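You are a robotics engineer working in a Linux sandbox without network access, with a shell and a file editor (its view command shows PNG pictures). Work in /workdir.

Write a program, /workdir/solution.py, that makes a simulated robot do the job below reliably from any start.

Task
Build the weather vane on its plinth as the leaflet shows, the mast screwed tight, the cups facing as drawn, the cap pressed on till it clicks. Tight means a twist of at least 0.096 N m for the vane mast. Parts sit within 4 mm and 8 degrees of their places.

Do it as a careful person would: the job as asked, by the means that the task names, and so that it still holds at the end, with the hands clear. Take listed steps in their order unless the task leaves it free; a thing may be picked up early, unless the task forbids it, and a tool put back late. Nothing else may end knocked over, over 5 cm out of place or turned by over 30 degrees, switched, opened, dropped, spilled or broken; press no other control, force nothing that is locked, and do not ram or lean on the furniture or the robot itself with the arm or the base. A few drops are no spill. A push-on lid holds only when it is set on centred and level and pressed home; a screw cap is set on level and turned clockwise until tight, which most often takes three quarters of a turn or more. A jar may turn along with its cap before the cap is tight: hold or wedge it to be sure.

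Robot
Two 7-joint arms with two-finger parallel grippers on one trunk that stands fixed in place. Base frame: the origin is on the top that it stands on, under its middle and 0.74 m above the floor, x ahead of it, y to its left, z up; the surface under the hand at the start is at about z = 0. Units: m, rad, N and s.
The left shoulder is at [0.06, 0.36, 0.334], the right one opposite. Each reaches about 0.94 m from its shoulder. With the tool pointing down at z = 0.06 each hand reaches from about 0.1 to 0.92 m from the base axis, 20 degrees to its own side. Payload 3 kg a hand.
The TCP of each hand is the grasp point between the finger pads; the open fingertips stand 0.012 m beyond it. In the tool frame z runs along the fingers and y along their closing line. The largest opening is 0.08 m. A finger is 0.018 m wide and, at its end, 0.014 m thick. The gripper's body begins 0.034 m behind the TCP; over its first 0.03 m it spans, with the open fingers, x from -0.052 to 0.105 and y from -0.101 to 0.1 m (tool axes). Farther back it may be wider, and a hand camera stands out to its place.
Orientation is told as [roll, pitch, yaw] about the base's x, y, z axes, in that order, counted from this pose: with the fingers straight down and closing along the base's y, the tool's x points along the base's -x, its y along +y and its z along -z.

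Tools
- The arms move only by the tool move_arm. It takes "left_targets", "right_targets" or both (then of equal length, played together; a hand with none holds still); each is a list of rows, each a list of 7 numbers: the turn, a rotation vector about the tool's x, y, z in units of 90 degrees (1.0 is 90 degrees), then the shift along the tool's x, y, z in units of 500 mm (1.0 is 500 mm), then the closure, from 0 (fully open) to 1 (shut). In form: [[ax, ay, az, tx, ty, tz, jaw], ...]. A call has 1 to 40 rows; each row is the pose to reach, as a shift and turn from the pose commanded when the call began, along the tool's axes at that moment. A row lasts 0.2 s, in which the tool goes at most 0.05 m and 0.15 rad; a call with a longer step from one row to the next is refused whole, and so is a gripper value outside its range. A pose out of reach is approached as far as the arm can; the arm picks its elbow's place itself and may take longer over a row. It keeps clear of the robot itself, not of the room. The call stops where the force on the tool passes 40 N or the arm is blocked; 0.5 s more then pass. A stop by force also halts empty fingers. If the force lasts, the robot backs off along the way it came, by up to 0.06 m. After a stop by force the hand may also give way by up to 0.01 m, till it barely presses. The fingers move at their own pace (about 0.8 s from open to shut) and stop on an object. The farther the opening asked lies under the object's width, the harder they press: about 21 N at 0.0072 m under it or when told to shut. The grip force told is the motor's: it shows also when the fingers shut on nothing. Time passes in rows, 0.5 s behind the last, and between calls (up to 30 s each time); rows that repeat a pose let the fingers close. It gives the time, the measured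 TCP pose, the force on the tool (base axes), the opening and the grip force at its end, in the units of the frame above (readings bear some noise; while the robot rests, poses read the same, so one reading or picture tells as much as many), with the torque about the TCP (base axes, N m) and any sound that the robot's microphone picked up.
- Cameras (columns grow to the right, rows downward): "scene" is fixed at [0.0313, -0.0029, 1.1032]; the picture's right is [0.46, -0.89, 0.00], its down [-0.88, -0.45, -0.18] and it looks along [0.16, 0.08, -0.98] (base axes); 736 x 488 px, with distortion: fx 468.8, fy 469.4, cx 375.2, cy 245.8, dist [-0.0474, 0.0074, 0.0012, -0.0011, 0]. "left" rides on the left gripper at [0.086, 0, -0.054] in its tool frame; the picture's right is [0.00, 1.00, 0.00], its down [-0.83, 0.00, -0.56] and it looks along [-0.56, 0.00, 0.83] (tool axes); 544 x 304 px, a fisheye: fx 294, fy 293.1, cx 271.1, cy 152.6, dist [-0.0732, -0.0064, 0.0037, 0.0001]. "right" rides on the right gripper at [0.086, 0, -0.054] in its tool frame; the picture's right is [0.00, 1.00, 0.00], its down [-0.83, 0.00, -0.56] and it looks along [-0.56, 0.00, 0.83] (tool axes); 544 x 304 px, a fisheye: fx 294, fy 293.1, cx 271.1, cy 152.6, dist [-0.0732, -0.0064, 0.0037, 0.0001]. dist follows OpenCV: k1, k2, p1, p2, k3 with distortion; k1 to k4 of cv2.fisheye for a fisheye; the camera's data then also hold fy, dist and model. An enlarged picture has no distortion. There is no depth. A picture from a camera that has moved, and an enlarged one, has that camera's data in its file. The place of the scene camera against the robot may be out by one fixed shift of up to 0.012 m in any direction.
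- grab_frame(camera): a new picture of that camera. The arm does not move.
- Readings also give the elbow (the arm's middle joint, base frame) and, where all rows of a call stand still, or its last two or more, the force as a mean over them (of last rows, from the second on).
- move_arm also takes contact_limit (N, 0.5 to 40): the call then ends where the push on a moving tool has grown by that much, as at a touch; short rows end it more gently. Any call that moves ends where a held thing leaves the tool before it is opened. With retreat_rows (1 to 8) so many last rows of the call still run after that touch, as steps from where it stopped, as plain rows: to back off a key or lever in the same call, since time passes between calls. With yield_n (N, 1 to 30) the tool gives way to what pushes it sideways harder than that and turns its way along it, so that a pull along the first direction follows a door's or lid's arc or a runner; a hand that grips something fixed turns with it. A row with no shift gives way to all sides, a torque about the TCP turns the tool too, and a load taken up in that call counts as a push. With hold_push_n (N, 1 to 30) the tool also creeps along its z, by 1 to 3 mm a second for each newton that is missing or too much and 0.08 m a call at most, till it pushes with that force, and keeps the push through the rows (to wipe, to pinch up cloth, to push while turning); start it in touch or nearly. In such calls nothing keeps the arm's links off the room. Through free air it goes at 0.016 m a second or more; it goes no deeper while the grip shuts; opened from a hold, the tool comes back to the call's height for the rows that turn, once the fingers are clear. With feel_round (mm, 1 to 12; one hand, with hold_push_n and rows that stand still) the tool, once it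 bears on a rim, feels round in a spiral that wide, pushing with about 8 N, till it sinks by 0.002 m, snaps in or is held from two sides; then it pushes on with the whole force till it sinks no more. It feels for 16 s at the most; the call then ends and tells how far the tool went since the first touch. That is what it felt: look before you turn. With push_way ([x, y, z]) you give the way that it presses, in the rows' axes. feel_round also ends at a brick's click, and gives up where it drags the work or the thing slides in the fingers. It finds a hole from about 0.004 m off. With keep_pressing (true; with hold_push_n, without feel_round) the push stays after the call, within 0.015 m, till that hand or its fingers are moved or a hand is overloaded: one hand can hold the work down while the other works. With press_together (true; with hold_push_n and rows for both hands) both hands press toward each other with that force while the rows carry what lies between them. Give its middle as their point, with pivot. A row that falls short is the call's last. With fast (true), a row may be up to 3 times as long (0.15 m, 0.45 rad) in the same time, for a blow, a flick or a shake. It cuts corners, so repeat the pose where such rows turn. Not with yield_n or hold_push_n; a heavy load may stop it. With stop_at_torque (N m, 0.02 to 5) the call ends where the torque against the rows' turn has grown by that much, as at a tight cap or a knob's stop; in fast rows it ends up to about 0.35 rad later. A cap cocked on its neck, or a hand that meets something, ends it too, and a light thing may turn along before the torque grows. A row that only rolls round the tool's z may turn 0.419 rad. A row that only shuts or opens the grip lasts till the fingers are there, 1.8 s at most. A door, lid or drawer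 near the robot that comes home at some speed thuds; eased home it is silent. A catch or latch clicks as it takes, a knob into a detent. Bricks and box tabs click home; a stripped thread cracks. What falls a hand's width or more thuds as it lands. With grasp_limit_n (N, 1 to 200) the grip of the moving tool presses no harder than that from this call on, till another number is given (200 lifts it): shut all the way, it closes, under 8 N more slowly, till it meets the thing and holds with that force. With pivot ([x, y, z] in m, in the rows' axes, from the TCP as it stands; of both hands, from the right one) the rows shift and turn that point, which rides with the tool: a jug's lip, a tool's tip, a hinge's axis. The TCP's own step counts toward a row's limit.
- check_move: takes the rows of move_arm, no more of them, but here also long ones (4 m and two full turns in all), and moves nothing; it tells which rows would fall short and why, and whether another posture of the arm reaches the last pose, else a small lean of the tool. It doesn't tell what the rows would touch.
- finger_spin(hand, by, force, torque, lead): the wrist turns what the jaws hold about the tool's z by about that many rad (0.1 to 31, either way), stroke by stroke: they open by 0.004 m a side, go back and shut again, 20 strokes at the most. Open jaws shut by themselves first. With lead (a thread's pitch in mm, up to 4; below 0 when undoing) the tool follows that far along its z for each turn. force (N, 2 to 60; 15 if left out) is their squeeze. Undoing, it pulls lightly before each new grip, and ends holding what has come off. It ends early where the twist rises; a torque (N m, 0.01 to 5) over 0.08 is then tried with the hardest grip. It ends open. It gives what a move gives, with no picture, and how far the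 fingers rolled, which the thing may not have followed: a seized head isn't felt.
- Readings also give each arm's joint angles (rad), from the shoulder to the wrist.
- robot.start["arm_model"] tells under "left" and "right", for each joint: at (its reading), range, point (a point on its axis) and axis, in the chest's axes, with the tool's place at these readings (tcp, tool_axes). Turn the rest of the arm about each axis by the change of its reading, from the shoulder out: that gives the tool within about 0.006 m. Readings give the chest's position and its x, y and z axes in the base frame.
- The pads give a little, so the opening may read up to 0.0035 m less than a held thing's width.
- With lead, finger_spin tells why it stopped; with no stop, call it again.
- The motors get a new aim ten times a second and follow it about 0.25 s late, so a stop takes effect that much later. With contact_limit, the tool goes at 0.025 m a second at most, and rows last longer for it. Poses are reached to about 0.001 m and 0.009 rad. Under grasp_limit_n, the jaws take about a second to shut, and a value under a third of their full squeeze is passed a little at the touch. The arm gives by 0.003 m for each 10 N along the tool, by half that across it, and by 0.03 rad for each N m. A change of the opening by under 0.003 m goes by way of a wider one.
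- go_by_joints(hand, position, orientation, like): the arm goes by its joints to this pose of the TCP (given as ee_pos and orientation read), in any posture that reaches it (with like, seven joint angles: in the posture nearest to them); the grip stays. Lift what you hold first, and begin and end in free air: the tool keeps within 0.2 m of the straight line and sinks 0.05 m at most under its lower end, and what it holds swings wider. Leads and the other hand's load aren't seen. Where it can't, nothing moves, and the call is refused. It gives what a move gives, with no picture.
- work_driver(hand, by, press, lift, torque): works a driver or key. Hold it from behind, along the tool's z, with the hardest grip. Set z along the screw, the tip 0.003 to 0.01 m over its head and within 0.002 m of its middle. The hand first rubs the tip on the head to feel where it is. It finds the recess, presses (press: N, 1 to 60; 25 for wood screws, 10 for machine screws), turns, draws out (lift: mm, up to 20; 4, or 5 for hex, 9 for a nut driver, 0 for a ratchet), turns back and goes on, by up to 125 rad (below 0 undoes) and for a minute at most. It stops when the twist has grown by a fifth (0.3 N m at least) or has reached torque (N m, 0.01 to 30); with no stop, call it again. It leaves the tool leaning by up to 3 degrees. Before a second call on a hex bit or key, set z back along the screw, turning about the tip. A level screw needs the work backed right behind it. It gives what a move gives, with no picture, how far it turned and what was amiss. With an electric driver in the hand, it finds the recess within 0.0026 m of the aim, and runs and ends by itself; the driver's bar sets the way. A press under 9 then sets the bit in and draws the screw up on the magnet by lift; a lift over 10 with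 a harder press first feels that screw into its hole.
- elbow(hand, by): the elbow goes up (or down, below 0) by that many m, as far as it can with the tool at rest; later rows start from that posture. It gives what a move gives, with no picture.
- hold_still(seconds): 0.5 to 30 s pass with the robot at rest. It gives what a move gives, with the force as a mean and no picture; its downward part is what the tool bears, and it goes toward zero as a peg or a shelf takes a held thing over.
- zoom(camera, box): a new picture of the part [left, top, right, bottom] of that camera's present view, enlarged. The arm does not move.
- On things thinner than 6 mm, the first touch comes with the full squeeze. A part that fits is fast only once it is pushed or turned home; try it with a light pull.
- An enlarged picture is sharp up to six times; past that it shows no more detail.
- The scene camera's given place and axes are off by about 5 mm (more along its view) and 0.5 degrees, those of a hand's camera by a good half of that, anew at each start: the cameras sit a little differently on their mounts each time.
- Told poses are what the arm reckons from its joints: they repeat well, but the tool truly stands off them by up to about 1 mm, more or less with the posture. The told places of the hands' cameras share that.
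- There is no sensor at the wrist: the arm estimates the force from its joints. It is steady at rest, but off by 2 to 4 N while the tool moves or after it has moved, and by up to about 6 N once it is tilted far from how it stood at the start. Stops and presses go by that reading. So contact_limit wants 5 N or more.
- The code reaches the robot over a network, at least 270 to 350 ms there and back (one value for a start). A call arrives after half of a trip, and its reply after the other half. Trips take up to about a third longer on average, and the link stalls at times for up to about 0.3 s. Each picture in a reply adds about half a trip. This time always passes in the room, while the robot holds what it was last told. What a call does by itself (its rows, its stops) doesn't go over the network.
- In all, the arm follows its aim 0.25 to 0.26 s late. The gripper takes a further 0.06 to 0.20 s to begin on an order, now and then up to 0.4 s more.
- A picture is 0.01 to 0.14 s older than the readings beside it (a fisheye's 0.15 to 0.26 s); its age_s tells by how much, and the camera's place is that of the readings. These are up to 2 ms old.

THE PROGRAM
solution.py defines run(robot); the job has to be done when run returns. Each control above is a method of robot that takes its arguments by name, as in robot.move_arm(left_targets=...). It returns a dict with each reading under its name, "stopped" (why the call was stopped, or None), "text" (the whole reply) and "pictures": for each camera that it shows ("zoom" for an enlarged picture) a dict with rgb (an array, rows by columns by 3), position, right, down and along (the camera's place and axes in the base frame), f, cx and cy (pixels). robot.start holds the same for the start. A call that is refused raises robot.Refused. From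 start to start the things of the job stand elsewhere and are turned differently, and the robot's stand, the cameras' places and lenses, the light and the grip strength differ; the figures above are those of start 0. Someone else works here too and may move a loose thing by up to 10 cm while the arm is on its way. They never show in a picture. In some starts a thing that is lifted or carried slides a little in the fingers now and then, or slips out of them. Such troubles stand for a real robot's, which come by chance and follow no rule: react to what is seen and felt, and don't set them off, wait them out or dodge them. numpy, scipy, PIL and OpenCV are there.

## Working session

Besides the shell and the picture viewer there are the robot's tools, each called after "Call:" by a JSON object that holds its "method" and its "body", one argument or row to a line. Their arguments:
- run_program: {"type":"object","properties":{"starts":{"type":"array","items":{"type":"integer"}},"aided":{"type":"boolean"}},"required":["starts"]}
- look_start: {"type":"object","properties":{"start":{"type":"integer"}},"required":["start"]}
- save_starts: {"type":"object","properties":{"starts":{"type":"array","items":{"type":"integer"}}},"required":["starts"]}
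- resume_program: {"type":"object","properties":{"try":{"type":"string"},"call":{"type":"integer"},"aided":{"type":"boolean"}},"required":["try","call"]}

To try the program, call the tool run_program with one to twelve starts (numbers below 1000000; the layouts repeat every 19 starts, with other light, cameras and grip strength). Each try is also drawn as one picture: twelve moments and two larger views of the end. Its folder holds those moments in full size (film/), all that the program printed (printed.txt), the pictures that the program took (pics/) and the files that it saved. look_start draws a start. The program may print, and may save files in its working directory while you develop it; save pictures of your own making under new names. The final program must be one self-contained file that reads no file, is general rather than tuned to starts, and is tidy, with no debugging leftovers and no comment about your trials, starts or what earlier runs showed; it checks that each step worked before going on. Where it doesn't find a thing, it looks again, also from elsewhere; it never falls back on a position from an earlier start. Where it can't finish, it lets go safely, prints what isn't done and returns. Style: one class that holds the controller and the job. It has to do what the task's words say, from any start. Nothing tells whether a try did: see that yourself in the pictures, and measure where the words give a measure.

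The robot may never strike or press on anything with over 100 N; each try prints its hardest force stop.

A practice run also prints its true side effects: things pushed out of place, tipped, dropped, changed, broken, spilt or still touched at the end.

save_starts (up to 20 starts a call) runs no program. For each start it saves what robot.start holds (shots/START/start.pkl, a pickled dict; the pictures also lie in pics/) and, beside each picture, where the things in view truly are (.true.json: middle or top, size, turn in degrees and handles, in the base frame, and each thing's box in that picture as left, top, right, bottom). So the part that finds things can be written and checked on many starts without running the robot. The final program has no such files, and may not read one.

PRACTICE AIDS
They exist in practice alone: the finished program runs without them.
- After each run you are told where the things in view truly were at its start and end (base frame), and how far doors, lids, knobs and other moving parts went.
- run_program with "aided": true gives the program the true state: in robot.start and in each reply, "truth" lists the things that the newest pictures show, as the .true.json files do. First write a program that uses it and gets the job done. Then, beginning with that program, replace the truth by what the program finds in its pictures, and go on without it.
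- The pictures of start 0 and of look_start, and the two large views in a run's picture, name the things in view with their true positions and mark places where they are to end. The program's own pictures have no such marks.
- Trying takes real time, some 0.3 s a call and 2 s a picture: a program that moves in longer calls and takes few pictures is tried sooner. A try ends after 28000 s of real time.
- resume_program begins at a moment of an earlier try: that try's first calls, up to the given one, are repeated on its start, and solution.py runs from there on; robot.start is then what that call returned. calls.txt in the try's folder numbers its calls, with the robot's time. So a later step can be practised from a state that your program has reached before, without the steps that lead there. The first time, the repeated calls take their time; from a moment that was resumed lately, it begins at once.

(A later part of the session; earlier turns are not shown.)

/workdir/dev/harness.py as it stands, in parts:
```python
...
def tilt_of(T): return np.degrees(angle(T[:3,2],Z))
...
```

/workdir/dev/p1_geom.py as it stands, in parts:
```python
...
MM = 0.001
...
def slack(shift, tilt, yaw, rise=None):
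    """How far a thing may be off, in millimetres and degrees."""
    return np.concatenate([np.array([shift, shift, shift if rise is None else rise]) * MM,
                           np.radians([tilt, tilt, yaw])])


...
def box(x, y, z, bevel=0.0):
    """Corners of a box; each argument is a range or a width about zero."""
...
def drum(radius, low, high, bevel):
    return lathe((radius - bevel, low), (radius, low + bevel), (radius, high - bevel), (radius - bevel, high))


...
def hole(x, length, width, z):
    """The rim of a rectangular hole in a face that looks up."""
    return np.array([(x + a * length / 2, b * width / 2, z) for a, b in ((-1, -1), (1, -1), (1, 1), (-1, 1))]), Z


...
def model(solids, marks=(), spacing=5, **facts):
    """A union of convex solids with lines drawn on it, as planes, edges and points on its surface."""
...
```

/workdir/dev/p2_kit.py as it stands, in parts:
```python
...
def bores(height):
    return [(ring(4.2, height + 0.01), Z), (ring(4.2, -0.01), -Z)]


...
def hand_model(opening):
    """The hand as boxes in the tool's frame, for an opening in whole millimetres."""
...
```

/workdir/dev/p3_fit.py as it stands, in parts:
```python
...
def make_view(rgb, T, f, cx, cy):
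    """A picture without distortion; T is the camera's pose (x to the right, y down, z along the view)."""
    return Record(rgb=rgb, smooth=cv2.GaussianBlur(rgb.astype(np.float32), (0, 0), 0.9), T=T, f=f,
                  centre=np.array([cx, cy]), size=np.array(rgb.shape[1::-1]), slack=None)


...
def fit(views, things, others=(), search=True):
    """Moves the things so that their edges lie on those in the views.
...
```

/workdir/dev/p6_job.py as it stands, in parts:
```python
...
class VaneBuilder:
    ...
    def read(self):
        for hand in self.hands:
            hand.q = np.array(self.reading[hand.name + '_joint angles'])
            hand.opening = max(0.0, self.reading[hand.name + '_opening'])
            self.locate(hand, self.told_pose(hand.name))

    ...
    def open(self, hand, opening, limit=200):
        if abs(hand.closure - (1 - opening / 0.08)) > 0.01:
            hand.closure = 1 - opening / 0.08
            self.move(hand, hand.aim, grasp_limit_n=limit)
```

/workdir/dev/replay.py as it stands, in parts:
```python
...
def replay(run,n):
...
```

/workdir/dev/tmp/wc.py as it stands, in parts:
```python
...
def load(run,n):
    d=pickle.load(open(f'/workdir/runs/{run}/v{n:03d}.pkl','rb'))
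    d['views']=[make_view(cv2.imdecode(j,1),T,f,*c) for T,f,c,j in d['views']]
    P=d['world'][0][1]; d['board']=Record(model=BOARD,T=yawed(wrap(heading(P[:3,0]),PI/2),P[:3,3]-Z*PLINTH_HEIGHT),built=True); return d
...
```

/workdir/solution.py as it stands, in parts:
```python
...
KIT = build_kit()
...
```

View /tmp/n.png

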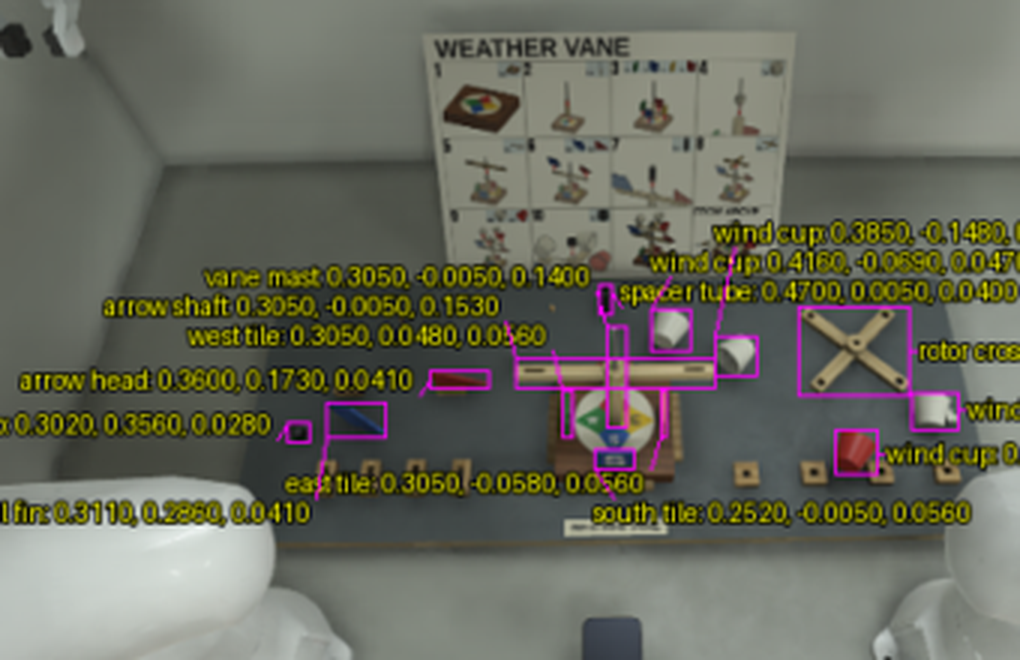

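```bash
cd /workdir && cat > dev/tmp/flip.py <<'EOF'
import sys,glob
fs=sys.argv[1:]; sys.argv=['x']
exec(open('/workdir/dev/replay.py').read())
V=[(5,16),(4,15),(4,16),(4.5,15.5),(4.5,16),(4,15.5),(3.5,15.5),(5,15)]
print(V)
for f in fs:
    d=pickle.load(open(f,'rb')); vs=[make_view(cv2.imdecode(j,1),T,ff,*c) for T,ff,c,j in d['views']]
    others=[Record(model=hand_model(round(o/MM)),T=T) for T,o in d['hands']]+[Record(model=KIT[n],T=T) for n,T in d['world'] if n!='shaft']
    for n,T in d['things'][:1]:
        if n!='shaft': continue
        out=[]
        for a,b in V:
            m=model([box(200,12,(a,b)),drum(12,0,20,1)],[hole(x,20.5,4.5,b) for x in(-80,80)]+bores(20))
            r=Record(model=m,T=T,slack=slack(2,1,1)); fit([Record(**vars(v)) for v in vs],[r],others); out.append('%.2f'%r.match)
        print(f[-24:],'t%.0f'%tilt_of(T),out)
EOF
python3 dev/tmp/flip.py runs/032_start118/v00{2,8,9}.pkl runs/032_start118/v01{0,1,2,3,4,5,8}.pkl $(for r in 018_start44 017_start30; do grep "#.*M shaft" runs/$r/log.txt | head -7 | sed -E "s/.*#([0-9]+).*/runs\/$r\/v\1.pkl/"; done)
```

```text
[(5, 16), (4, 15), (4, 16), (4.5, 15.5), (4.5, 16), (4, 15.5), (3.5, 15.5), (5, 15)]
ns/032_start118/v002.pkl t90 ['0.76', '0.86', '0.80', '0.86', '0.82', '0.86', '0.83', '0.72']
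ns/032_start118/v008.pkl t90 ['0.64', '0.81', '0.63', '0.70', '0.64', '0.78', '0.64', '0.61']
ns/032_start118/v009.pkl t91 ['0.76', '0.93', '0.83', '0.79', '0.78', '0.84', '0.82', '0.82']
ns/032_start118/v010.pkl t90 ['0.79', '0.98', '0.87', '0.85', '0.81', '0.87', '0.82', '0.86']
ns/032_start118/v011.pkl t90 ['0.67', '0.84', '0.65', '0.76', '0.70', '0.85', '0.69', '0.64']
ns/032_start118/v012.pkl t90 ['0.63', '0.82', '0.62', '0.71', '0.67', '0.79', '0.66', '0.58']
ns/032_start118/v013.pkl t91 ['0.81', '0.99', '0.89', '0.88', '0.83', '0.88', '0.85', '0.87']
ns/032_start118/v014.pkl t1 ['0.69', '0.81', '0.69', '0.79', '0.72', '0.78', '0.72', '0.75']
ns/032_start118/v015.pkl t0 ['0.75', '0.93', '0.75', '0.73', '0.73', '0.76', '0.76', '0.82']
ns/032_start118/v018.pkl t1 ['0.82', '0.95', '0.83', '0.89', '0.82', '0.90', '0.82', '0.86']
uns/018_start44/v056.pkl t0 ['0.88', '0.89', '0.88', '0.88', '0.88', '0.88', '0.88', '0.89']
uns/018_start44/v057.pkl t0 ['0.94', '0.94', '0.94', '0.94', '0.94', '0.94', '0.94', '0.94']
uns/018_start44/v058.pkl t0 ['0.81', '0.75', '0.81', '0.81', '0.83', '0.80', '0.79', '0.76']
uns/018_start44/v059.pkl t0 ['0.86', '0.79', '0.83', '0.84', '0.86', '0.85', '0.81', '0.78']
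uns/018_start44/v060.pkl t0 ['0.89', '0.84', '0.88', '0.88', '0.89', '0.89', '0.87', '0.85']
uns/018_start44/v061.pkl t0 ['0.93', '0.92', '0.92', '0.94', '0.92', '0.94', '0.94', '0.91']
uns/018_start44/v062.pkl t0 ['0.93', '0.91', '0.93', '0.91', '0.93', '0.91', '0.90', '0.89']
uns/017_start30/v055.pkl t0 ['0.90', '0.89', '0.90', '0.90', '0.90', '0.90', '0.90', '0.89']
uns/017_start30/v056.pkl t0 ['0.95', '0.96', '0.95', '0.96', '0.95', '0.96', '0.96', '0.96']
uns/017_start30/v057.pkl t0 ['0.75', '0.78', '0.72', '0.80', '0.74', '0.79', '0.78', '0.74']
uns/017_start30/v058.pkl t0 ['0.86', '0.77', '0.83', '0.82', '0.83', '0.79', '0.79', '0.76']
uns/017_start30/v059.pkl t0 ['0.78', '0.71', '0.76', '0.74', '0.75', '0.71', '0.71', '0.72']
uns/017_start30/v060.pkl t0 ['0.94', '0.86', '0.91', '0.93', '0.94', '0.92', '0.90', '0.86']
uns/017_start30/v061.pkl t0 ['0.90', '0.79', '0.85', '0.81', '0.89', '0.80', '0.79', '0.80']
```

```bash
cd /workdir && wc -l dev/p*.py && diff dev/bak/p6_job_c11.py dev/p6_job.py; diff dev/bak/p2_kit_c11.py dev/p2_kit.py; grep -n "right_way_up\|SLOTS" -r dev/*.py
```

```text
   173 dev/p1_geom.py
   172 dev/p2_kit.py
   161 dev/p3_fit.py
    82 dev/p4_arm.py
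   196 dev/p5_find.py
  1093 dev/p6_job.py
  1877 total
813c813,815
<                 self.look_closer(part, [other for other in found if other is not part])
---
>                 views += self.look_closer(part, [other for other in found if other is not part])
>             if part.name == 'shaft' and part.T[2, 2] < 0.9:
>                 part.T = right_way_up(views, part.T, self.known(part))
817c819
<         """Finds how a part lies from nearby and from two sides, trying every way in which it can rest."""
---
>         """Finds how a part lies from nearby and from two sides, trying every way to rest; returns the views."""
828a831
>         return views
939c942
<         trials, best = self.trials(thing, leeways), None
---
>         trials, best = self.trials(thing, leeways, thing.model.mimics if len(views) > 1 else ()), None
942c945
<             if best and best.score > 0.93 - 2.6 * trial.handicap:
---
>             if best and best.score > trial.enough:
950,951c953,954
<     def trials(self, thing, leeways):
<         """The poses from which to fit a thing's model, the likeliest first."""
---
>     def trials(self, thing, leeways, mimics):
>         """The poses from which to fit a thing's model, the likeliest first, each with the score that spares it."""
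962c965,968
<             slid = [(twisted(T, np.append(-Z * drop, line * turn), pad), leeways[-1], 0.12) for drop, turn in SLIDES]
---
>             slid = [twisted(T, np.append(-Z * drop, line * turn), pad) for drop, turn in SLIDES]
>         starts = [(T, leeway, 0.04 * k, 0.93 - 0.104 * k) for k, leeway in enumerate(leeways)]
>         starts += [(T @ mimic, leeways[1], 0.2, 0.7) for mimic in mimics]
>         starts += [(start, leeways[-1], 0.12, 0.62) for start in slid]
964,965c970
<                        handicap=handicap)
<                 for start, leeway, handicap in [(T, leeway, 0.04 * k) for k, leeway in enumerate(leeways)] + slid]
---
>                        handicap=handicap, enough=enough) for start, leeway, handicap, enough in starts]
972a978
>                 trial.holder.square &= abs(trial.holder.grasp[1, 2]) < 0.5
5a6
> SLOTS = [hole(x, 20.5, 4.5, 16) for x in (-80, 80)]
43c44
< def part_model(solids, marks=(), same=(np.eye(4),), rests=(-Z,), peg=0, grips=(), spacing=5, dyed=None):
---
> def part_model(solids, marks=(), same=(np.eye(4),), mimics=(), rests=(-Z,), peg=0, grips=(), spacing=5, dyed=None):
46c47
<     m.dyed, m.body = m.solids[:dyed], part_model(solids[:-1]) if peg else m
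---
>     m.mimics, m.dyed, m.body = mimics, m.solids[:dyed], part_model(solids[:-1]) if peg else m
69c70,71
<     `peg` is how far it reaches into its seat, and `rests` are its own directions that can point down on a table.
---
>     `peg` is how far it reaches into its seat, `rests` are its own directions that can point down on a table, and
>     `mimics` are poses that are easily taken for its own.
84a87
>             mimics=[twisted(np.eye(4), np.append(np.zeros(3), Y * k * PI / 2), Z * 18 * MM) for k in (1, -1, 2)],
93,95c96,98
<             [box(200, 12, (5, 16)), drum(12, 0, 20, 1)],
<             [hole(80, 20.5, 4.5, 16), hole(-80, 20.5, 4.5, 16)] + bores(20), same=turns(2), rests=[-Z, Y, Z],
<             grips=grips([(0, 0, 12)], Y, 24) + grips([(x, 0, 12) for x in (-60, 60)], Y, 12, RESCUE)),
---
>             [box(200, 12, (5, 16)), drum(12, 0, 20, 1)], SLOTS + bores(20), same=turns(2), rests=[-Z, Y, Z],
>             grips=grips([(0, 0, 12)], Y, 24) + grips([(x, 0, 12) for x in (-60, 60)], Y, 12, RESCUE)
>             + grips([(x, 0, 10.5) for x in (40, 62, 93)], Z, 11, 2, FULL)),
dev/p2_kit.py:6:SLOTS = [hole(x, 20.5, 4.5, 16) for x in (-80, 80)]
dev/p2_kit.py:96:            [box(200, 12, (5, 16)), drum(12, 0, 20, 1)], SLOTS + bores(20), same=turns(2), rests=[-Z, Y, Z],
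dev/p5_find.py:150:def right_way_up(views, T, others):
dev/p5_find.py:156:                slots = Record(model=model([], SLOTS), T=start, slack=slack(1.5, 0.3, 0.3))
dev/p6_job.py:815:                part.T = right_way_up(views, part.T, self.known(part))
```

```bash
cd /workdir && cat dev/p2_kit.py
```

```text
# ----------------------------------------------------------------------------------------------------- the kit

HALF, FULL = range(0, 91, 10), range(0, 360, 15)
RESCUE = 3
SLOTS = [hole(x, 20.5, 4.5, 16) for x in (-80, 80)]


def grips(points, closing, width, cost=0.0, leans=range(-90, 91, 10), back=0):
    """Tool poses that put the middle of the pads on the points, leaning about the closing line by so many degrees."""
    down = X if closing is Z else unit(closing * closing[2] - Z)
    result = []
    for point, lean, side in itertools.product(points, leans, (1, -1)):
        along = rot(closing * np.radians(lean)) @ down
        turn = np.stack([np.cross(side * closing, along), side * closing, along], 1)
        T = pose((point - (3 + back) * along) * MM, turn)
        result.append(Record(T=T, width=width * MM, cost=cost, doubt=0.0, flat=False))
    return result


def edge_grips(point, closing, width, thickness, cost=RESCUE):
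    """Grips on the edges of a plate that lies flat, with the fingertips just short of what it lies on.

    Leaning fingers touch it with their corners only, which gives a poor hold on a thin plate.
    """
    leans = [way * lean for way in (1, -1) for lean in (35, 45, 55, 70, 90, 110, 130)]
    result = grips([point], closing, width, cost, leans)
    for grip in result:
        across, _, along = grip.T[:3, :3].T
        side = np.sign(along[1])
        shift = -9 * (along + across * np.clip(2 * side * across[1], -1, 1))
        shift[1] = side * (thickness / 2 - 1 - 9 * (abs(along[1]) + abs(across[1])))
        grip.T, grip.flat = shifted(grip.T, shift * MM), True
        grip.doubt = 3.0 * (thickness < 5 and abs(along[1]) < 0.99)
    return result


def turns(count, flips=False):
    """The poses in which a part looks the same; one that flips turns over about the height given."""
    result = [yawed(k * 2 * PI / count) for k in range(count)]
    return result + [pose(Z * 2 * flips * MM, rot(X * PI)) @ T for T in result] if flips else result


def part_model(solids, marks=(), same=(np.eye(4),), mimics=(), rests=(-Z,), peg=0, grips=(), spacing=5, dyed=None):
    """A part's model.  Its stances are, for each way to rest, the turns about the upright that look unlike."""
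    m = model(solids, marks, spacing, same=same, rests=unit(np.array(rests)), peg=peg * MM, grips=grips, stances=[])
    m.mimics, m.dyed, m.body = mimics, m.solids[:dyed], part_model(solids[:-1]) if peg else m
    for rest in m.rests:
        alike = sum(rest @ T[:3, :3] @ rest > 0.99 for T in same)
        yaws = np.radians(np.arange(0, 360 / alike, 5 if m.radius > 0.06 else 15)) if alike < 12 else [0]
        m.stances.append([rot(Z * yaw) @ aligning(rest, -Z) for yaw in yaws])
    return m


def bores(height):
    return [(ring(4.2, height + 0.01), Z), (ring(4.2, -0.01), -Z)]


def tab(length, width, depth):
    return np.concatenate([box(length, width, (1.1 - depth, 0.2)), box(length - 1.6, width - 1.6, (-depth, 0))])


def cone_of_cup(*profile):
    return lathe(*profile) @ rot(Y * PI / 2).T + 25 * Z


def build_kit():
    """The parts.  Each has its origin where it rests on its seat, and z up as built.

    `peg` is how far it reaches into its seat, `rests` are its own directions that can point down on a table, and
    `mimics` are poses that are easily taken for its own.
    A grip that costs as much as RESCUE only serves to move a part to a better place.
    """
    rose = [(np.array([a + (0.4,), b + (0.4,)]), Z) for a, b in
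            (((0, 0), (17.2, 17.2)), ((17.2, 17.2), (45, 0)), ((17.2, -17.2), (45, 0)))]
    return {
        'plinth': part_model(
            [box(130, 130, (-24.5, 0)), lathe((3, 0), (3, 10.3), (2.1, 11.2))],
            [(ring(45.2, 0.4, 96), Z)] + around(rose + [hole(53, 6.4, 26.4, 0)], 4), same=turns(4), spacing=7),
        'mast': part_model(
            [drum(10, 0, 84.5, 0.8), lathe((3, 84.5), (3, 190.5), (2, 192))],
            same=turns(12), rests=[-Z, X], spacing=4, dyed=1,
            grips=grips([(0, 0, 173)], Y, 6, leans=[0]) + grips([(0, 0, 72)], Y, 20, 1.5)
            + grips([(0, 0, 20)], Y, 20, RESCUE, (60, 90, 120)) + grips([(0, 0, 130)], Y, 6, RESCUE, (60, 90, 120))),
        'tile': part_model(
            [box(40, 6, (0, 36), 1.1), tab(26, 6, 11)], same=turns(2), rests=[-Z, Y, X, Z], peg=11,
            mimics=[twisted(np.eye(4), np.append(np.zeros(3), Y * k * PI / 2), Z * 18 * MM) for k in (1, -1, 2)],
            grips=grips([(0, 0, 25)], X, 40, 0.3) + grips([(x, 0, 26) for x in (-9, 9)], Y, 6)
            + grips([(13, 0, 3)], Y, 6, RESCUE, FULL)
            + edge_grips((0, 0, 25), X, 40, 6, 1.5) + edge_grips((0, 0, 12.5), Z, 47, 6)),
        'bead': part_model(
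            [drum(9, 0, 14, 1.5)], bores(14), same=turns(12, 7), rests=[-Z, X],
            grips=grips([(0, 0, 11)], Y, 18, 0, HALF) + grips([(0, 0, 7)], Y, 18, 0.5, HALF, 2)
            + grips([(0, 0, 7)], Z, 14, RESCUE, (0, 15), 2)),
        'shaft': part_model(
            [box(200, 12, (5, 16)), drum(12, 0, 20, 1)], SLOTS + bores(20), same=turns(2), rests=[-Z, Y, Z],
            grips=grips([(0, 0, 12)], Y, 24) + grips([(x, 0, 12) for x in (-60, 60)], Y, 12, RESCUE)
            + grips([(x, 0, 10.5) for x in (40, 62, 93)], Z, 11, 2, FULL)),
        'fin': part_model(
            [plate([(-30, 0), (26, 0), (4, 38), (-45, 38)], 4), tab(20, 4, 10)], peg=10,
            rests=[-Z, Y, -Y, Z, (-0.43, 0, -0.9), (-0.93, 0, -0.37), (0.87, 0, 0.5)],
            grips=grips([(-3, 0, 23)], Y, 4) + grips([(-9, 0, 27)], Y, 4, 0.6) + grips([(-25, 0, 29)], Y, 4, 2)
            + grips([(-22, 0, 6), (12, 0, 6)], Y, 4, RESCUE, FULL)
            + edge_grips((-15, 0, 22), np.array([0.9, 0, 0.436]), 47, 4, 1.5) + edge_grips((-2, 0, 14), Z, 48, 4)),
        'head': part_model(
            [plate([(-18, 0), (42, 0), (42, 1.7), (-18, 32)], 4), tab(20, 4, 10)], peg=10,
            rests=[-Z, Y, -Y, -X, (0.45, 0, 0.89), (0.29, 0, -0.96)],
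            grips=grips([(-3, 0, 15)], Y, 4) + grips([(-7, 0, 18)], Y, 4, 0.4) + grips([(-10, 0, 21)], Y, 4, 1)
            + grips([(-3, 0, 0), (25, 0, 5)], Y, 4, RESCUE, FULL)
            + edge_grips((12, 0, 4), X, 60, 4) + edge_grips((-11, 0, 11), Z, 42, 4)),
        'spacer': part_model(
            [drum(7, 0, 42, 0.5)], bores(42), same=turns(12, 21), rests=[-Z, X],
            grips=grips([(0, 0, 37)], Y, 14, 0, HALF) + grips([(0, 0, 28)], Y, 14, 0.5, HALF, 3)
            + grips([(0, 0, 21)], Z, 42, RESCUE, (0, 15), 3)),
        'cross': part_model(
            [box(152, 16, (0, 10)), box(16, 152, (0, 10)), drum(12, 0, 22, 1)],
            around([hole(66, 8.4, 8.4, 10)], 4) + bores(22), same=turns(4), rests=[-Z, Z],
            grips=grips([(0, 0, 21)], unit(X + Y), 24) + grips([(0, 0, 21)], Y, 24)
            + grips([(50, 0, 7)], Y, 16, RESCUE)),
        'cup': part_model(
            [cone_of_cup((14, -16), (21, 16), (20.1, 16.6)), box(14, 14, (0, 10)), tab(8, 8, 9)], peg=9,
            rests=[-Z, X, -X, (-0.21, 0.91, -0.36), (-0.21, -0.91, -0.36), (-0.21, 0, 0.98)],
            grips=grips([(0, 0, 25)], X, 33, 0.7, range(-170, 181, 10), back=14)
            + [grip for roll in (0, -0.35, 0.35, -0.7, 0.7)
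               for grip in grips([(-6, 0, 25)], rot(X * roll) @ Y, 36, abs(roll), range(-135, 136, 15))]
            + [grip for roll in (-1.2, 1.2) for grip in grips([(17, 0, 25)], rot(X * roll) @ Y, 42, RESCUE, FULL)]),
        'cap': part_model(
            [lathe((9, 0), (9, 14.5), (7.5, 16.2), (5, 17.4), (1, 18))], same=turns(12), rests=[-Z, X, Z],
            grips=grips([(0, 0, 13)], Y, 18, 0, HALF) + grips([(0, 0, 10)], Y, 18, 0.5, range(0, 140, 10), 2)
            + grips([(0, 0, 9)], Z, 18, RESCUE, (0, 15), 2)),
    }


KIT = build_kit()

# What stands round the plinth, counted from the board's top under its middle: the board with its label, the table near
# it, points on the leaflet that leans behind it, and how much room the arms have ahead and to the left.
PLINTH_HEIGHT, BOARD_HEIGHT = 24.5 * MM, 19 * MM
BOARD = model([box((-132, 210), 836, (-19, 0))], spacing=50)
BOARD_RIM = np.concatenate([np.linspace(a, b, 100) for a, b in BOARD.ends if a[2] == b[2] == 0])
LABEL = model([box((-126, -104), 112, (0, 0.5))], spacing=50)
TABLE = model([box((-230, 215), 1120, (-38, -19))], spacing=100)
LEAFLET = np.array([(0.235 + z / 4, y, z) for z in np.arange(-0.01, 0.26, 0.015) for y in np.linspace(-0.22, 0.22, 31)])
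ROOM = np.array([0.415, 0.635])

# The edges of a fully open finger that its own hand's camera sees, in the tool's frame.
FINGER_EDGES = np.array([[(9, 43, -6.2), (9, 48, -6.2)], [(-9, 41.5, -5.95), (-9, 47.5, -5.95)],
                         [(-8, 48.56, -6), (8, 48.56, -6)], [(9, 49.4, -5), (9, 49.36, 6)],
                         [(9, 54.35, -5), (9, 54.24, 6)], [(9, 42, 8.9), (9, 52, 8.9)],
                         [(-9, 48.28, -7), (-9, 53.44, -17)], [(9, 56.02, -7), (9, 64.79, -20)],
                         [(9, 48.28, -7), (9, 56.92, -20)]])
OPEN_FINGERS = model([], [(edge * (1, side, 1), unit(X - Z)) for edge in FINGER_EDGES for side in (1, -1)])


@functools.lru_cache(maxsize=None)
def hand_model(opening):
    """The hand as boxes in the tool's frame, for an opening in whole millimetres."""
    half = opening / 2
    fingers = [box(18, (half, half + 14.5), (-6, 12)), box(20, (half + 8, half + 22), (-20, -6)),
               box(22, (half + 6, half + 27), (-34, -20))]
    body = [box(40, 202, (-50, -34)), box(52, 206, (-100, -50)), box(44, 206, (-150, -100)), box(88, 88, (-160, -108)),
            box((-53, -26), 34, (-80, -42)), box((72, 92), 32, (-60, -41)), box((68, 108), 32, (-82, -50)),
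            box((25, 70), 16, (-104, -63))]
    m = model(fingers + [finger * (1, -1, 1) for finger in fingers] + body, spacing=8)
    m.boxes = np.array([bounds(solid) for solid in m.solids])
    return m


def bounds(points):
    """The middle and the half sizes of the box round the points."""
    return (points.min(0) + points.max(0)) / 2, (points.max(0) - points.min(0)) / 2
```

```bash
cd /workdir && sed -n 120,196p dev/p5_find.py; sed -n 785,1093p dev/p6_job.py
```

```text
                mask, corner = cover(view, pose(point - stance @ middle, stance), solids)
                if area > 0.25 * mask.sum():
                    reach = np.abs(np.subtract(mask.shape[::-1], (width + 12, height + 12))) // 2 + 4
                    inside, shown = overlap(view, thing.colour, mask, corner, reach)
                    _, score, _, at = cv2.minMaxLoc(inside / np.maximum(shown, 0.7))
                    scored.append((score, centre + at - reach, stance))
            for score, pixel, stance in heapq.nlargest(count, scored, key=lambda item: item[0]):
                if score > 0.3:
                    yield pose(resting(pixel, stance) - stance @ middle, stance)


def tumbled(views, thing, start):
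    """The poses near a given one, but turned any way, that suit the colours best: for a thing that leans on others."""
    def placed(T):
        return Record(model=thing.model, colour=thing.colour, T=T)

    random, best = np.random.default_rng(0), [start]
    views = heapq.nlargest(5, views, key=lambda view: agreement([view], placed(start))[1] * random.uniform(0.7, 1))
    for count, shift, turn in (150, 10, 0), (900, 2, 2), (400, 4, 0.3), (300, 2.5, 0.15), (300, 1.2, 0.07):
        twists = random.normal(0, [shift * MM] * 3 + [turn] * 3, (count, 6))
        best += [twisted(T, twist, apply(T, thing.model.middle)) for T, twist in zip(itertools.cycle(best), twists)]
        best = heapq.nlargest(8, best, key=lambda T: agreement(views, placed(T))[0])
    return best


def gap_between(m, first, second):
    """How far two poses of a model differ: the least shift of a corner that takes one to the other."""
    return min(norm(apply(first @ same, m.corners[::7]) - apply(second, m.corners[::7])).max() for same in m.same)


def right_way_up(views, T, others):
    """The shaft's pose or the same turned over, whichever its slots bear out.  They alone tell its faces apart."""
    def evidence(start):
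        total = 0
        for view in views:
            if unit(view.T[:3, 3] - start[:3, 3]) @ start[:3, 2] > 0.35:
                slots = Record(model=model([], SLOTS), T=start, slack=slack(1.5, 0.3, 0.3))
                fit([view], [slots], others)
                total += (slots.match - 0.65) * len(edge_points(view, slots, others)[0])
        return total

    return max(T, T @ pose(Z * 21 * MM, rot(X * PI)), key=evidence)


def find(views, thing, others, ground, last_seen=(), seats=(), thorough=False, count=3):
    """The best pose of a thing in the views by colours and edges, as a record with a score."""
    def candidate(T, leeway=None):
        return Record(model=showing(thing.model, T), colour=thing.colour, T=T, slack=leeway)

    def belief(T):
        return agreement(views, candidate(T))[0] * (1 if T[2, 2] > 0.9 else 0.9)

    def sources():
        yield last_seen, 1.15
        poses = [*seats, *(T for view in views for T in guesses(view, thing, ground, count))]
        yield poses, 1
        if thorough and poses:
            yield tumbled(views, thing, max(poses, key=belief)), 0.9

    best, enough = Record(score=0), 0.7 if thorough else 0.6
    for poses, trust in sources():
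        tried = []
        for T in sorted(poses, key=belief, reverse=True):
            if len(tried) >= count ** 2 or belief(T) < max(0.25, 0.8 * best.score):
                break
            if all(gap_between(thing.model, T, other) > 2 * MM + 0.1 * thing.model.radius for other in tried):
                tried.append(T)
                for leeway, share in (slack(2.5, 0.4, 6, 1), trust), (slack(3, 5, 6, 3), 0.8):
                    trial = candidate(T, leeway)
                    fit([view for view in views if agreement([view], trial)[1] > 0.2], [trial], others)
                    trial.score = share * trial.match * belief(trial.T)
                    best = max(best, trial, key=lambda trial: trial.score)
                    if best.score > enough:
                        break
        if best.score > enough:
            break
    return best
                self.calibrate(hand)
            views += [self.zoom(hand, (left, 10, left + 220, 230)) for left in (40, 162, 284) if hand.calibrated]
        return views

    def survey(self):
        """Finds the loose parts anew.  It looks again from elsewhere for one that is missing or had a mishap."""
        views, found = [], []
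        sought = sorted((part for part in self.parts if not part.built),
                        key=lambda part: -norm(bounds(np.concatenate(part.model.dyed))[1]) + (part.colour == 'black'))
        last_seen = [Record(**vars(part)) for part in sought
                     if part.T is not None and not part.doubtful and part is not self.suspect]
        for attempt, needed in enumerate((0.55, 0.45, 0.4, 0.35)):
            views += self.overview(first=attempt == 0)
            if views and (self.plinth.T is not None or self.find_plinth(views)):
                self.sort_out(views, found, wide=attempt > 0)
                for part in sought:
                    if not among(part, found) and (attempt or part is not self.suspect):
                        found += [part] * self.find_part(views, part, found, last_seen, needed, thorough=attempt > 0)
                if len(found) == len(sought):
                    break
        if self.plinth.T is None:
            raise RuntimeError('the plinth is not to be seen')
        for part in sought:
            if not among(part, found):
                part.T = None
        self.map_board(views)
        for part in found:
            if part.doubtful and not part.built:
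                views += self.look_closer(part, [other for other in found if other is not part])
            if part.name == 'shaft' and part.T[2, 2] < 0.9:
                part.T = right_way_up(views, part.T, self.known(part))
        self.unsure, self.suspect = False, None

    def look_closer(self, part, found):
        """Finds how a part lies from nearby and from two sides, trying every way to rest; returns the views."""
        target, views = apply(part.T, part.model.middle), []
        hand = max(self.hands, key=lambda hand: hand.side * target[1])
        for _ in range(2):
            last = unit((target - (hand.T @ hand.mount)[:3, 3]) * (1, 1, 0))
            self.view_from_aside(hand, target, self.known(part), [self.robot_balls(hand.other, hand.other.q)],
                                 lambda sights: 4 * (sights @ last) ** 2 + 6 * (sights[:, 2] + 0.6) ** 2)
            views.append(self.look(hand, target, part.model.radius + 0.08))
            self.sort_out(views[-1:], found, wide=True)
        best = find(views, part, self.known(part) + self.hand_models(), self.ground, [part.T], thorough=True, count=24)
        if best.score > 0.35 and norm(apply(best.T, part.model.middle) - target) < part.model.radius:
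            part.T, part.handy, part.doubtful = best.T, None, False
        return views

    def sort_out(self, views, found, wide):
        """Classifies the pixels, sees how the arrow and the rotor stand, and blots out all that is known."""
        for view in views:
            classify(view, self.board, wide)
        built = [part for part in self.parts if part.built]
        for base in built:
            if base.spins and not wide:
                self.find_turn(views, base)
        for view, thing in itertools.product(views, self.hand_models() + built + found):
            blot(view, thing)
        for view in views:
            blot(view, Record(model=LABEL, T=self.board.T))

    def find_turn(self, views, base):
        riders = [part for part in self.parts if part is base or (part.built and part.seat.base is base)]

        def belief(turn):
            T = base.T @ yawed(turn) @ inv(base.T)
            return np.mean([agreement(views, Record(model=part.model, colour=part.colour, T=T @ part.T))[0]
                            for part in riders]) - 0.02 * abs(turn)

        self.carry(base, base.T @ yawed(max(np.radians(np.arange(-180, 180, 4)), key=belief)))
        self.accept(self.measure(views, base, SWAYING))

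    def find_plinth(self, views):
        """Finds the plinth, and north by the colours of the compass on it."""
        for view in views:
            classify(view, self.board)
        best = find(views, self.plinth, self.hand_models(), lambda point: self.board.T[2, 3])
        if best.score < 0.3:
            return False
        point = part_model([box((14, 32), 10, (0, 0.5))])
        self.plinth.T = levelled(max((best.T @ same for same in self.plinth.model.same), key=lambda T: sum(
            agreement(views, Record(model=point, colour=colour, T=T @ yawed(k * PI / 2)))[0]
            for k, colour in enumerate(COMPASS))))
        self.board.T = yawed(wrap(heading(best.T[:3, 0]), PI / 2), best.T[:3, 3] - Z * PLINTH_HEIGHT)
        self.walls = self.board.T[:2, 3] + ROOM
        return True

    def find_part(self, views, part, found, last_seen, needed, thorough):
        others = [thing for thing in self.known() if thing.built] + found + self.hand_models()
        alike = [other.T for other in last_seen if (other.name, other.colour) == (part.name, part.colour)]
        best = find(views, part, others, self.ground, alike, [self.place(part.seat)] * part.seat.base.built, thorough)
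        if best.score < needed:
            return False
        if part.T is None or gap_between(part.model, part.T, best.T) > 6 * MM:
            part.handy = None
        part.T, part.spot, part.doubtful = best.T, None, thorough and best.score < 0.75
        if self.sits(part):
            part.built, part.T = True, shifted(self.place(part.seat), Z * part.seat.proud)
        for view in views:
            blot(view, part)
        return True

    def map_board(self, views):
        """Notes the bare places on the board, its low wooden holders and pins, and the leaflet behind it."""
        grid = apply(self.board.T, np.mgrid[-0.09:0.171:0.01, -0.37:0.371:0.01, :1].reshape(3, -1).T)
        bare, holders = np.zeros(len(grid), bool), [np.zeros((0, 3))]
        for view in views:
            empty = cv2.erode(np.uint8(view.maps['board'] > 0.3) & view.open, np.ones((25, 25)), borderValue=0)
            bare |= cv2.remap(empty, np.float32(project(view, grid))[None], None, cv2.INTER_NEAREST)[0] > 0
            wood = cv2.erode(np.uint8(view.maps['wood'] > 0.5) & view.open, RIM[:5, :5])
            holders.append(back_project(view, np.argwhere(wood[::4, ::4])[:, ::-1] * 4, self.floor + 0.01))
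        holders = np.unique((np.concatenate(holders) / (5 * MM)).round(), axis=0) * 5 * MM
        holders = holders[lies_over(self.board, holders)] * (1, 1, 0) + Z * (self.floor + 0.009)
        if self.pins is None:  # a part with a bore is laid out on a pin
            places = [part.T[:3, 3] for part in self.known(self.plinth) if not part.model.peg]
            self.pins = as_balls(np.reshape(places, (-1, 3)) + Z * 0.009, 3 * MM)
        self.free = grid[bare]
        self.fixtures = np.concatenate([self.stand, self.pins, as_balls(holders),
                                        as_balls(apply(self.board.T, LEAFLET), 0.008),
                                        as_balls(apply(self.board.T, BOARD_RIM - Z * 4 * MM))])

    def hand_models(self):
        return [Record(model=hand_model(round(hand.opening / MM)), T=hand.T) for hand in self.hands]

    def inspect(self, hand, thing, leeways):
        """Measures a thing with one hand's camera, and tells whether it was recognised."""
        view = self.look(hand, apply(thing.T, thing.model.middle), thing.model.radius + 0.012)
        return self.accept(self.measure([view], thing, leeways))

    def watch(self, hand, part):
        """Measures a part and the thing that it goes onto with both cameras; tells whether the part was recognised.

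        What is already built there serves first to bring the free hand's picture into line with the other one.
        """
        centre = apply(self.place(part.seat), Z * (min(self.height(part), part.seat.entry) + 8 * MM))
        views = [self.look(h, centre, 0.045) for h in (hand, hand.other)]
        marks = [other for other in self.known(part) if other.built and other.spins
                 and other.seat.base is part.seat.base and norm(other.T[:3, 3] - centre) < 0.05] + [part.seat.base]
        lower, outcomes = [], []
        for mark, firmness in zip(marks, (1, 4)):
            views[1].slack = PARALLAX / firmness
            lower.append(self.measure(views, mark, SWAYING if mark.spins else FIXED))
            if self.accept(lower[-1]):
                views = lower[-1].views
        for firmness in 2, 6:
            views[1].slack = PARALLAX / firmness
            upper = self.measure(views, part, HELD if hand.load else SEATED)
            upper.views[1].slack = PARALLAX
            outcomes.append([Record(**vars(trial)) for trial in lower] + [upper])
            fit(upper.views, outcomes[-1], self.hand_models() + self.known(part, *marks), search=False)
            if min(outcomes[-1][0].match, upper.match) > 0.85:
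                break
        best = max(outcomes, key=lambda trials: sum(trial.match for trial in trials))
        return [self.accept(trial) for trial in best][-1]

    def measure(self, views, thing, leeways):
        """The best fit of a thing's model near its expected pose; the search is widened while the fit is poor."""
        trials, best = self.trials(thing, leeways, thing.model.mimics if len(views) > 1 else ()), None
        leeway = trials[0].slack
        for trial in trials:
            if best and best.score > trial.enough:
                break
            trial.views = [Record(**vars(view)) for view in views]
            fit(trial.views, [trial], self.hand_models() + self.known(thing))
            trial.score, trial.slack = trial.match - trial.handicap, leeway
            best = best if best and best.score >= trial.score else trial
        return best

    def trials(self, thing, leeways, mimics):
        """The poses from which to fit a thing's model, the likeliest first, each with the score that spares it."""
        holder = next((hand for hand in self.hands if hand.load is thing), None)
        T = self.unloaded(thing) if leeways is FIXED or leeways is SWAYING else thing.T
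        m = showing(thing.model, T) if leeways is RESTING else thing.model
        pivot, axes, firmness, slid = m.middle, np.eye(3), 1, []
        if holder:
            pad, line, across = apply(holder.T, Z * 3 * MM), holder.T[:3, 1], holder.T[:3, 0]
            if holder.square:  # the pads keep the part's upright square to the closing line
                across, firmness = unit(np.cross(line, T[:3, 2])), (1, 1, 1, 1, 1, 5)
                T = twisted(T, np.append(np.zeros(3), across * (line @ T[:3, 2])), pad)
            pivot, axes = apply(inv(T), pad), np.stack([line, np.cross(across, line), across], 1)
            slid = [twisted(T, np.append(-Z * drop, line * turn), pad) for drop, turn in SLIDES]
        starts = [(T, leeway, 0.04 * k, 0.93 - 0.104 * k) for k, leeway in enumerate(leeways)]
        starts += [(T @ mimic, leeways[1], 0.2, 0.7) for mimic in mimics]
        starts += [(start, leeways[-1], 0.12, 0.62) for start in slid]
        return [Record(thing=thing, holder=holder, model=m, pivot=pivot, axes=axes, T=start, slack=leeway / firmness,
                       handicap=handicap, enough=enough) for start, leeway, handicap, enough in starts]

    def accept(self, trial):
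        """Takes a fitted pose as the thing's own if enough of its edges were found."""
        if trial.match > 0.5:
            self.carry(trial.thing, trial.T)
            if trial.holder:
                trial.holder.grasp = inv(trial.holder.T) @ trial.T
                trial.holder.square &= abs(trial.holder.grasp[1, 2]) < 0.5
        return trial.match > 0.5

    def unloaded(self, thing):
        """The pose of a built thing when nothing presses on it: level on its seat."""
        home = thing.T if thing is self.plinth else self.place(thing.seat)
        return yawed(heading((home if thing.name == 'mast' else thing.T)[:3, 0]), home[:3, 3])

    def carry(self, base, T):
        """Gives a thing a new pose; all that is built on it goes along."""
        for part in self.parts:
            if part.built and part.seat.base is base:
                self.carry(part, T @ inv(base.T) @ part.T)
        base.T = T

    def post_watcher(self, option):
        """Brings the free hand's camera to where it sees the part's seat from the side."""
        hand, watcher, part = option.hand, option.hand.other, option.part
        self.open(watcher, 0.08)
        target = apply(self.place(part.seat), Z * (part.seat.entry - part.model.peg + 4 * MM))
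        holding = shifted(option.T, Z * part.seat.entry)
        screens = [Record(model=hand_model(round(hand.opening / MM)), T=holding)] + self.known(part, part.seat.base)
        first_sight = unit((apply(holding, hand.mount[:3, 3]) - target) * (1, 1, 0))
        balls = [self.robot_balls(hand, q) for q in (*option.postures, hand.q)]
        self.view_from_aside(watcher, target, screens, balls,
                             lambda sights: 3 * (sights @ first_sight) ** 2 + 3 * (sights[:, 2] + 0.35) ** 2)

    def view_from_aside(self, hand, target, screens, balls, dislike):
        """Takes a hand to a free place from which its camera sees the target, if there is one."""
        way, rise, distance, roll, pan, nod = self.random.uniform(
            (-PI, 0.1, 0.2, -1.6, -0.5, -0.2), (PI, 1.0, 0.5, 1.6, 0.5, 0.3), (2500, 6)).T
        sights = Rotation.from_euler('yz', np.stack([rise, way], 1))
        cameras = np.tile(np.eye(4), (len(way), 1, 1))
        cameras[:, :3, :3] = (sights.as_matrix() @ np.stack([Y, Z, X], 1)
                              @ Rotation.from_euler('xyz', np.stack([-nod, pan, roll], 1)).as_matrix())
        cameras[:, :3, 3] = target - distance[:, None] * sights.apply(X)
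        tools = cameras @ inv(hand.mount)
        tools = tools[(tools[:, 2, 3] > self.floor + 0.05) & (hand.side * (tools[:, 1, 3] - target[1]) > -0.05)]
        postures, costs = inverse(hand.arm, tools)
        costs += 0.15 * norm(postures - hand.q)
        if self.in_view(hand, target) and not self.failures:
            tools, postures, costs = np.vstack([tools, [hand.T]]), np.vstack([postures, hand.q]), np.append(costs, -0.3)
        eyes = (tools @ hand.mount)[:, :3, 3]
        costs += dislike(unit(target - eyes)) + 7 * norm(target - eyes)
        spots = target + np.concatenate([ring(8 * MM, z, 6) for z in (0, 6 * MM)])
        balls, boxes = np.concatenate([self.surroundings(), *balls]), self.hand_boxes(hand)
        ranking = []
        for k in np.argsort(costs)[:np.isfinite(costs).sum()]:
            if len(ranking) > 2 and costs[k] > sorted(ranking)[2][0]:
                break
            if self.gaps(hand, postures[k][None], boxes, balls)[0] > 0.012:
                ranking.append((costs[k] + 8 * hidden(eyes[k], spots, screens, 0).mean(), k))
        for _, k in sorted(ranking)[:6]:
            route = self.route(hand, postures[k], rounds=1)
            if route is not None and self.follow(hand, route, tools[k]):
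                return

    @staticmethod
    def in_view(hand, point):
        x, y, z = apply(inv(hand.T @ hand.mount), point)
        return abs(x) < 0.6 * z and -0.35 * z < y < 0.25 * z

    # -------------------------------------------------------------------------------------------------- the robot

    def told_pose(self, name):
        turn = Rotation.from_euler('xyz', self.reading[name + '_orientation']).as_matrix()
        return pose(self.reading[name + '_ee_pos'], turn @ TOOL_DOWN)

    def read(self):
        for hand in self.hands:
            hand.q = np.array(self.reading[hand.name + '_joint angles'])
            hand.opening = max(0.0, self.reading[hand.name + '_opening'])
            self.locate(hand, self.told_pose(hand.name))

    @staticmethod
    def locate(hand, T):
        hand.T = T
        if hand.load:
            hand.load.T = T @ hand.grasp

    def call(self, control, **arguments):
        self.reading = getattr(self.robot, control)(**arguments)
        self.read()
        self.clicked |= 'snap' in self.reading['text'] or 'click' in self.reading['text']
        return self.reading

    def move(self, hand, *poses, pace=0.04, **options):
        """Moves the tool straight from pose to pose, by at most `pace` in a row."""
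        rows, back = [], inv(hand.aim)
        last = np.zeros(6)
        for T in poses:
            relative = back @ T
            goal = np.concatenate([rotvec(relative[:3, :3]), relative[:3, 3]])
            count = int(max(norm((goal - last)[:3]) / 0.12, norm((goal - last)[3:]) / pace)) + 1
            rows += [[*(row[:3] / (PI / 2)), *(row[3:] / 0.5), hand.closure]
                     for row in np.linspace(last, goal, count + 1)[1:]]
            last = goal
        reply = self.call('move_arm', **{hand.name + '_targets': np.array(rows).tolist()}, **options)
        return self.after_move(hand, poses[-1], reply, touching='contact_limit' in options)

    def after_move(self, hand, aim, reply, touching=False):
        """Keeps track of the commanded pose and of the load; tells whether the move ran to its end."""
        complete = not reply['stopped'] and 'out of reach' not in reply['text']
        hand.aim = aim if complete else hand.T
        if hand.load and hand.opening < 2 * MM:
            part, hand.load = hand.load, None
            part.T = part.lay
            raise RuntimeError(f'the {part.name} slipped out of the fingers')
        if not complete and not touching:
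            raise RuntimeError(reply['stopped'] or 'a pose is out of reach')
        return complete

    def open(self, hand, opening, limit=200):
        if abs(hand.closure - (1 - opening / 0.08)) > 0.01:
            hand.closure = 1 - opening / 0.08
            self.move(hand, hand.aim, grasp_limit_n=limit)
```

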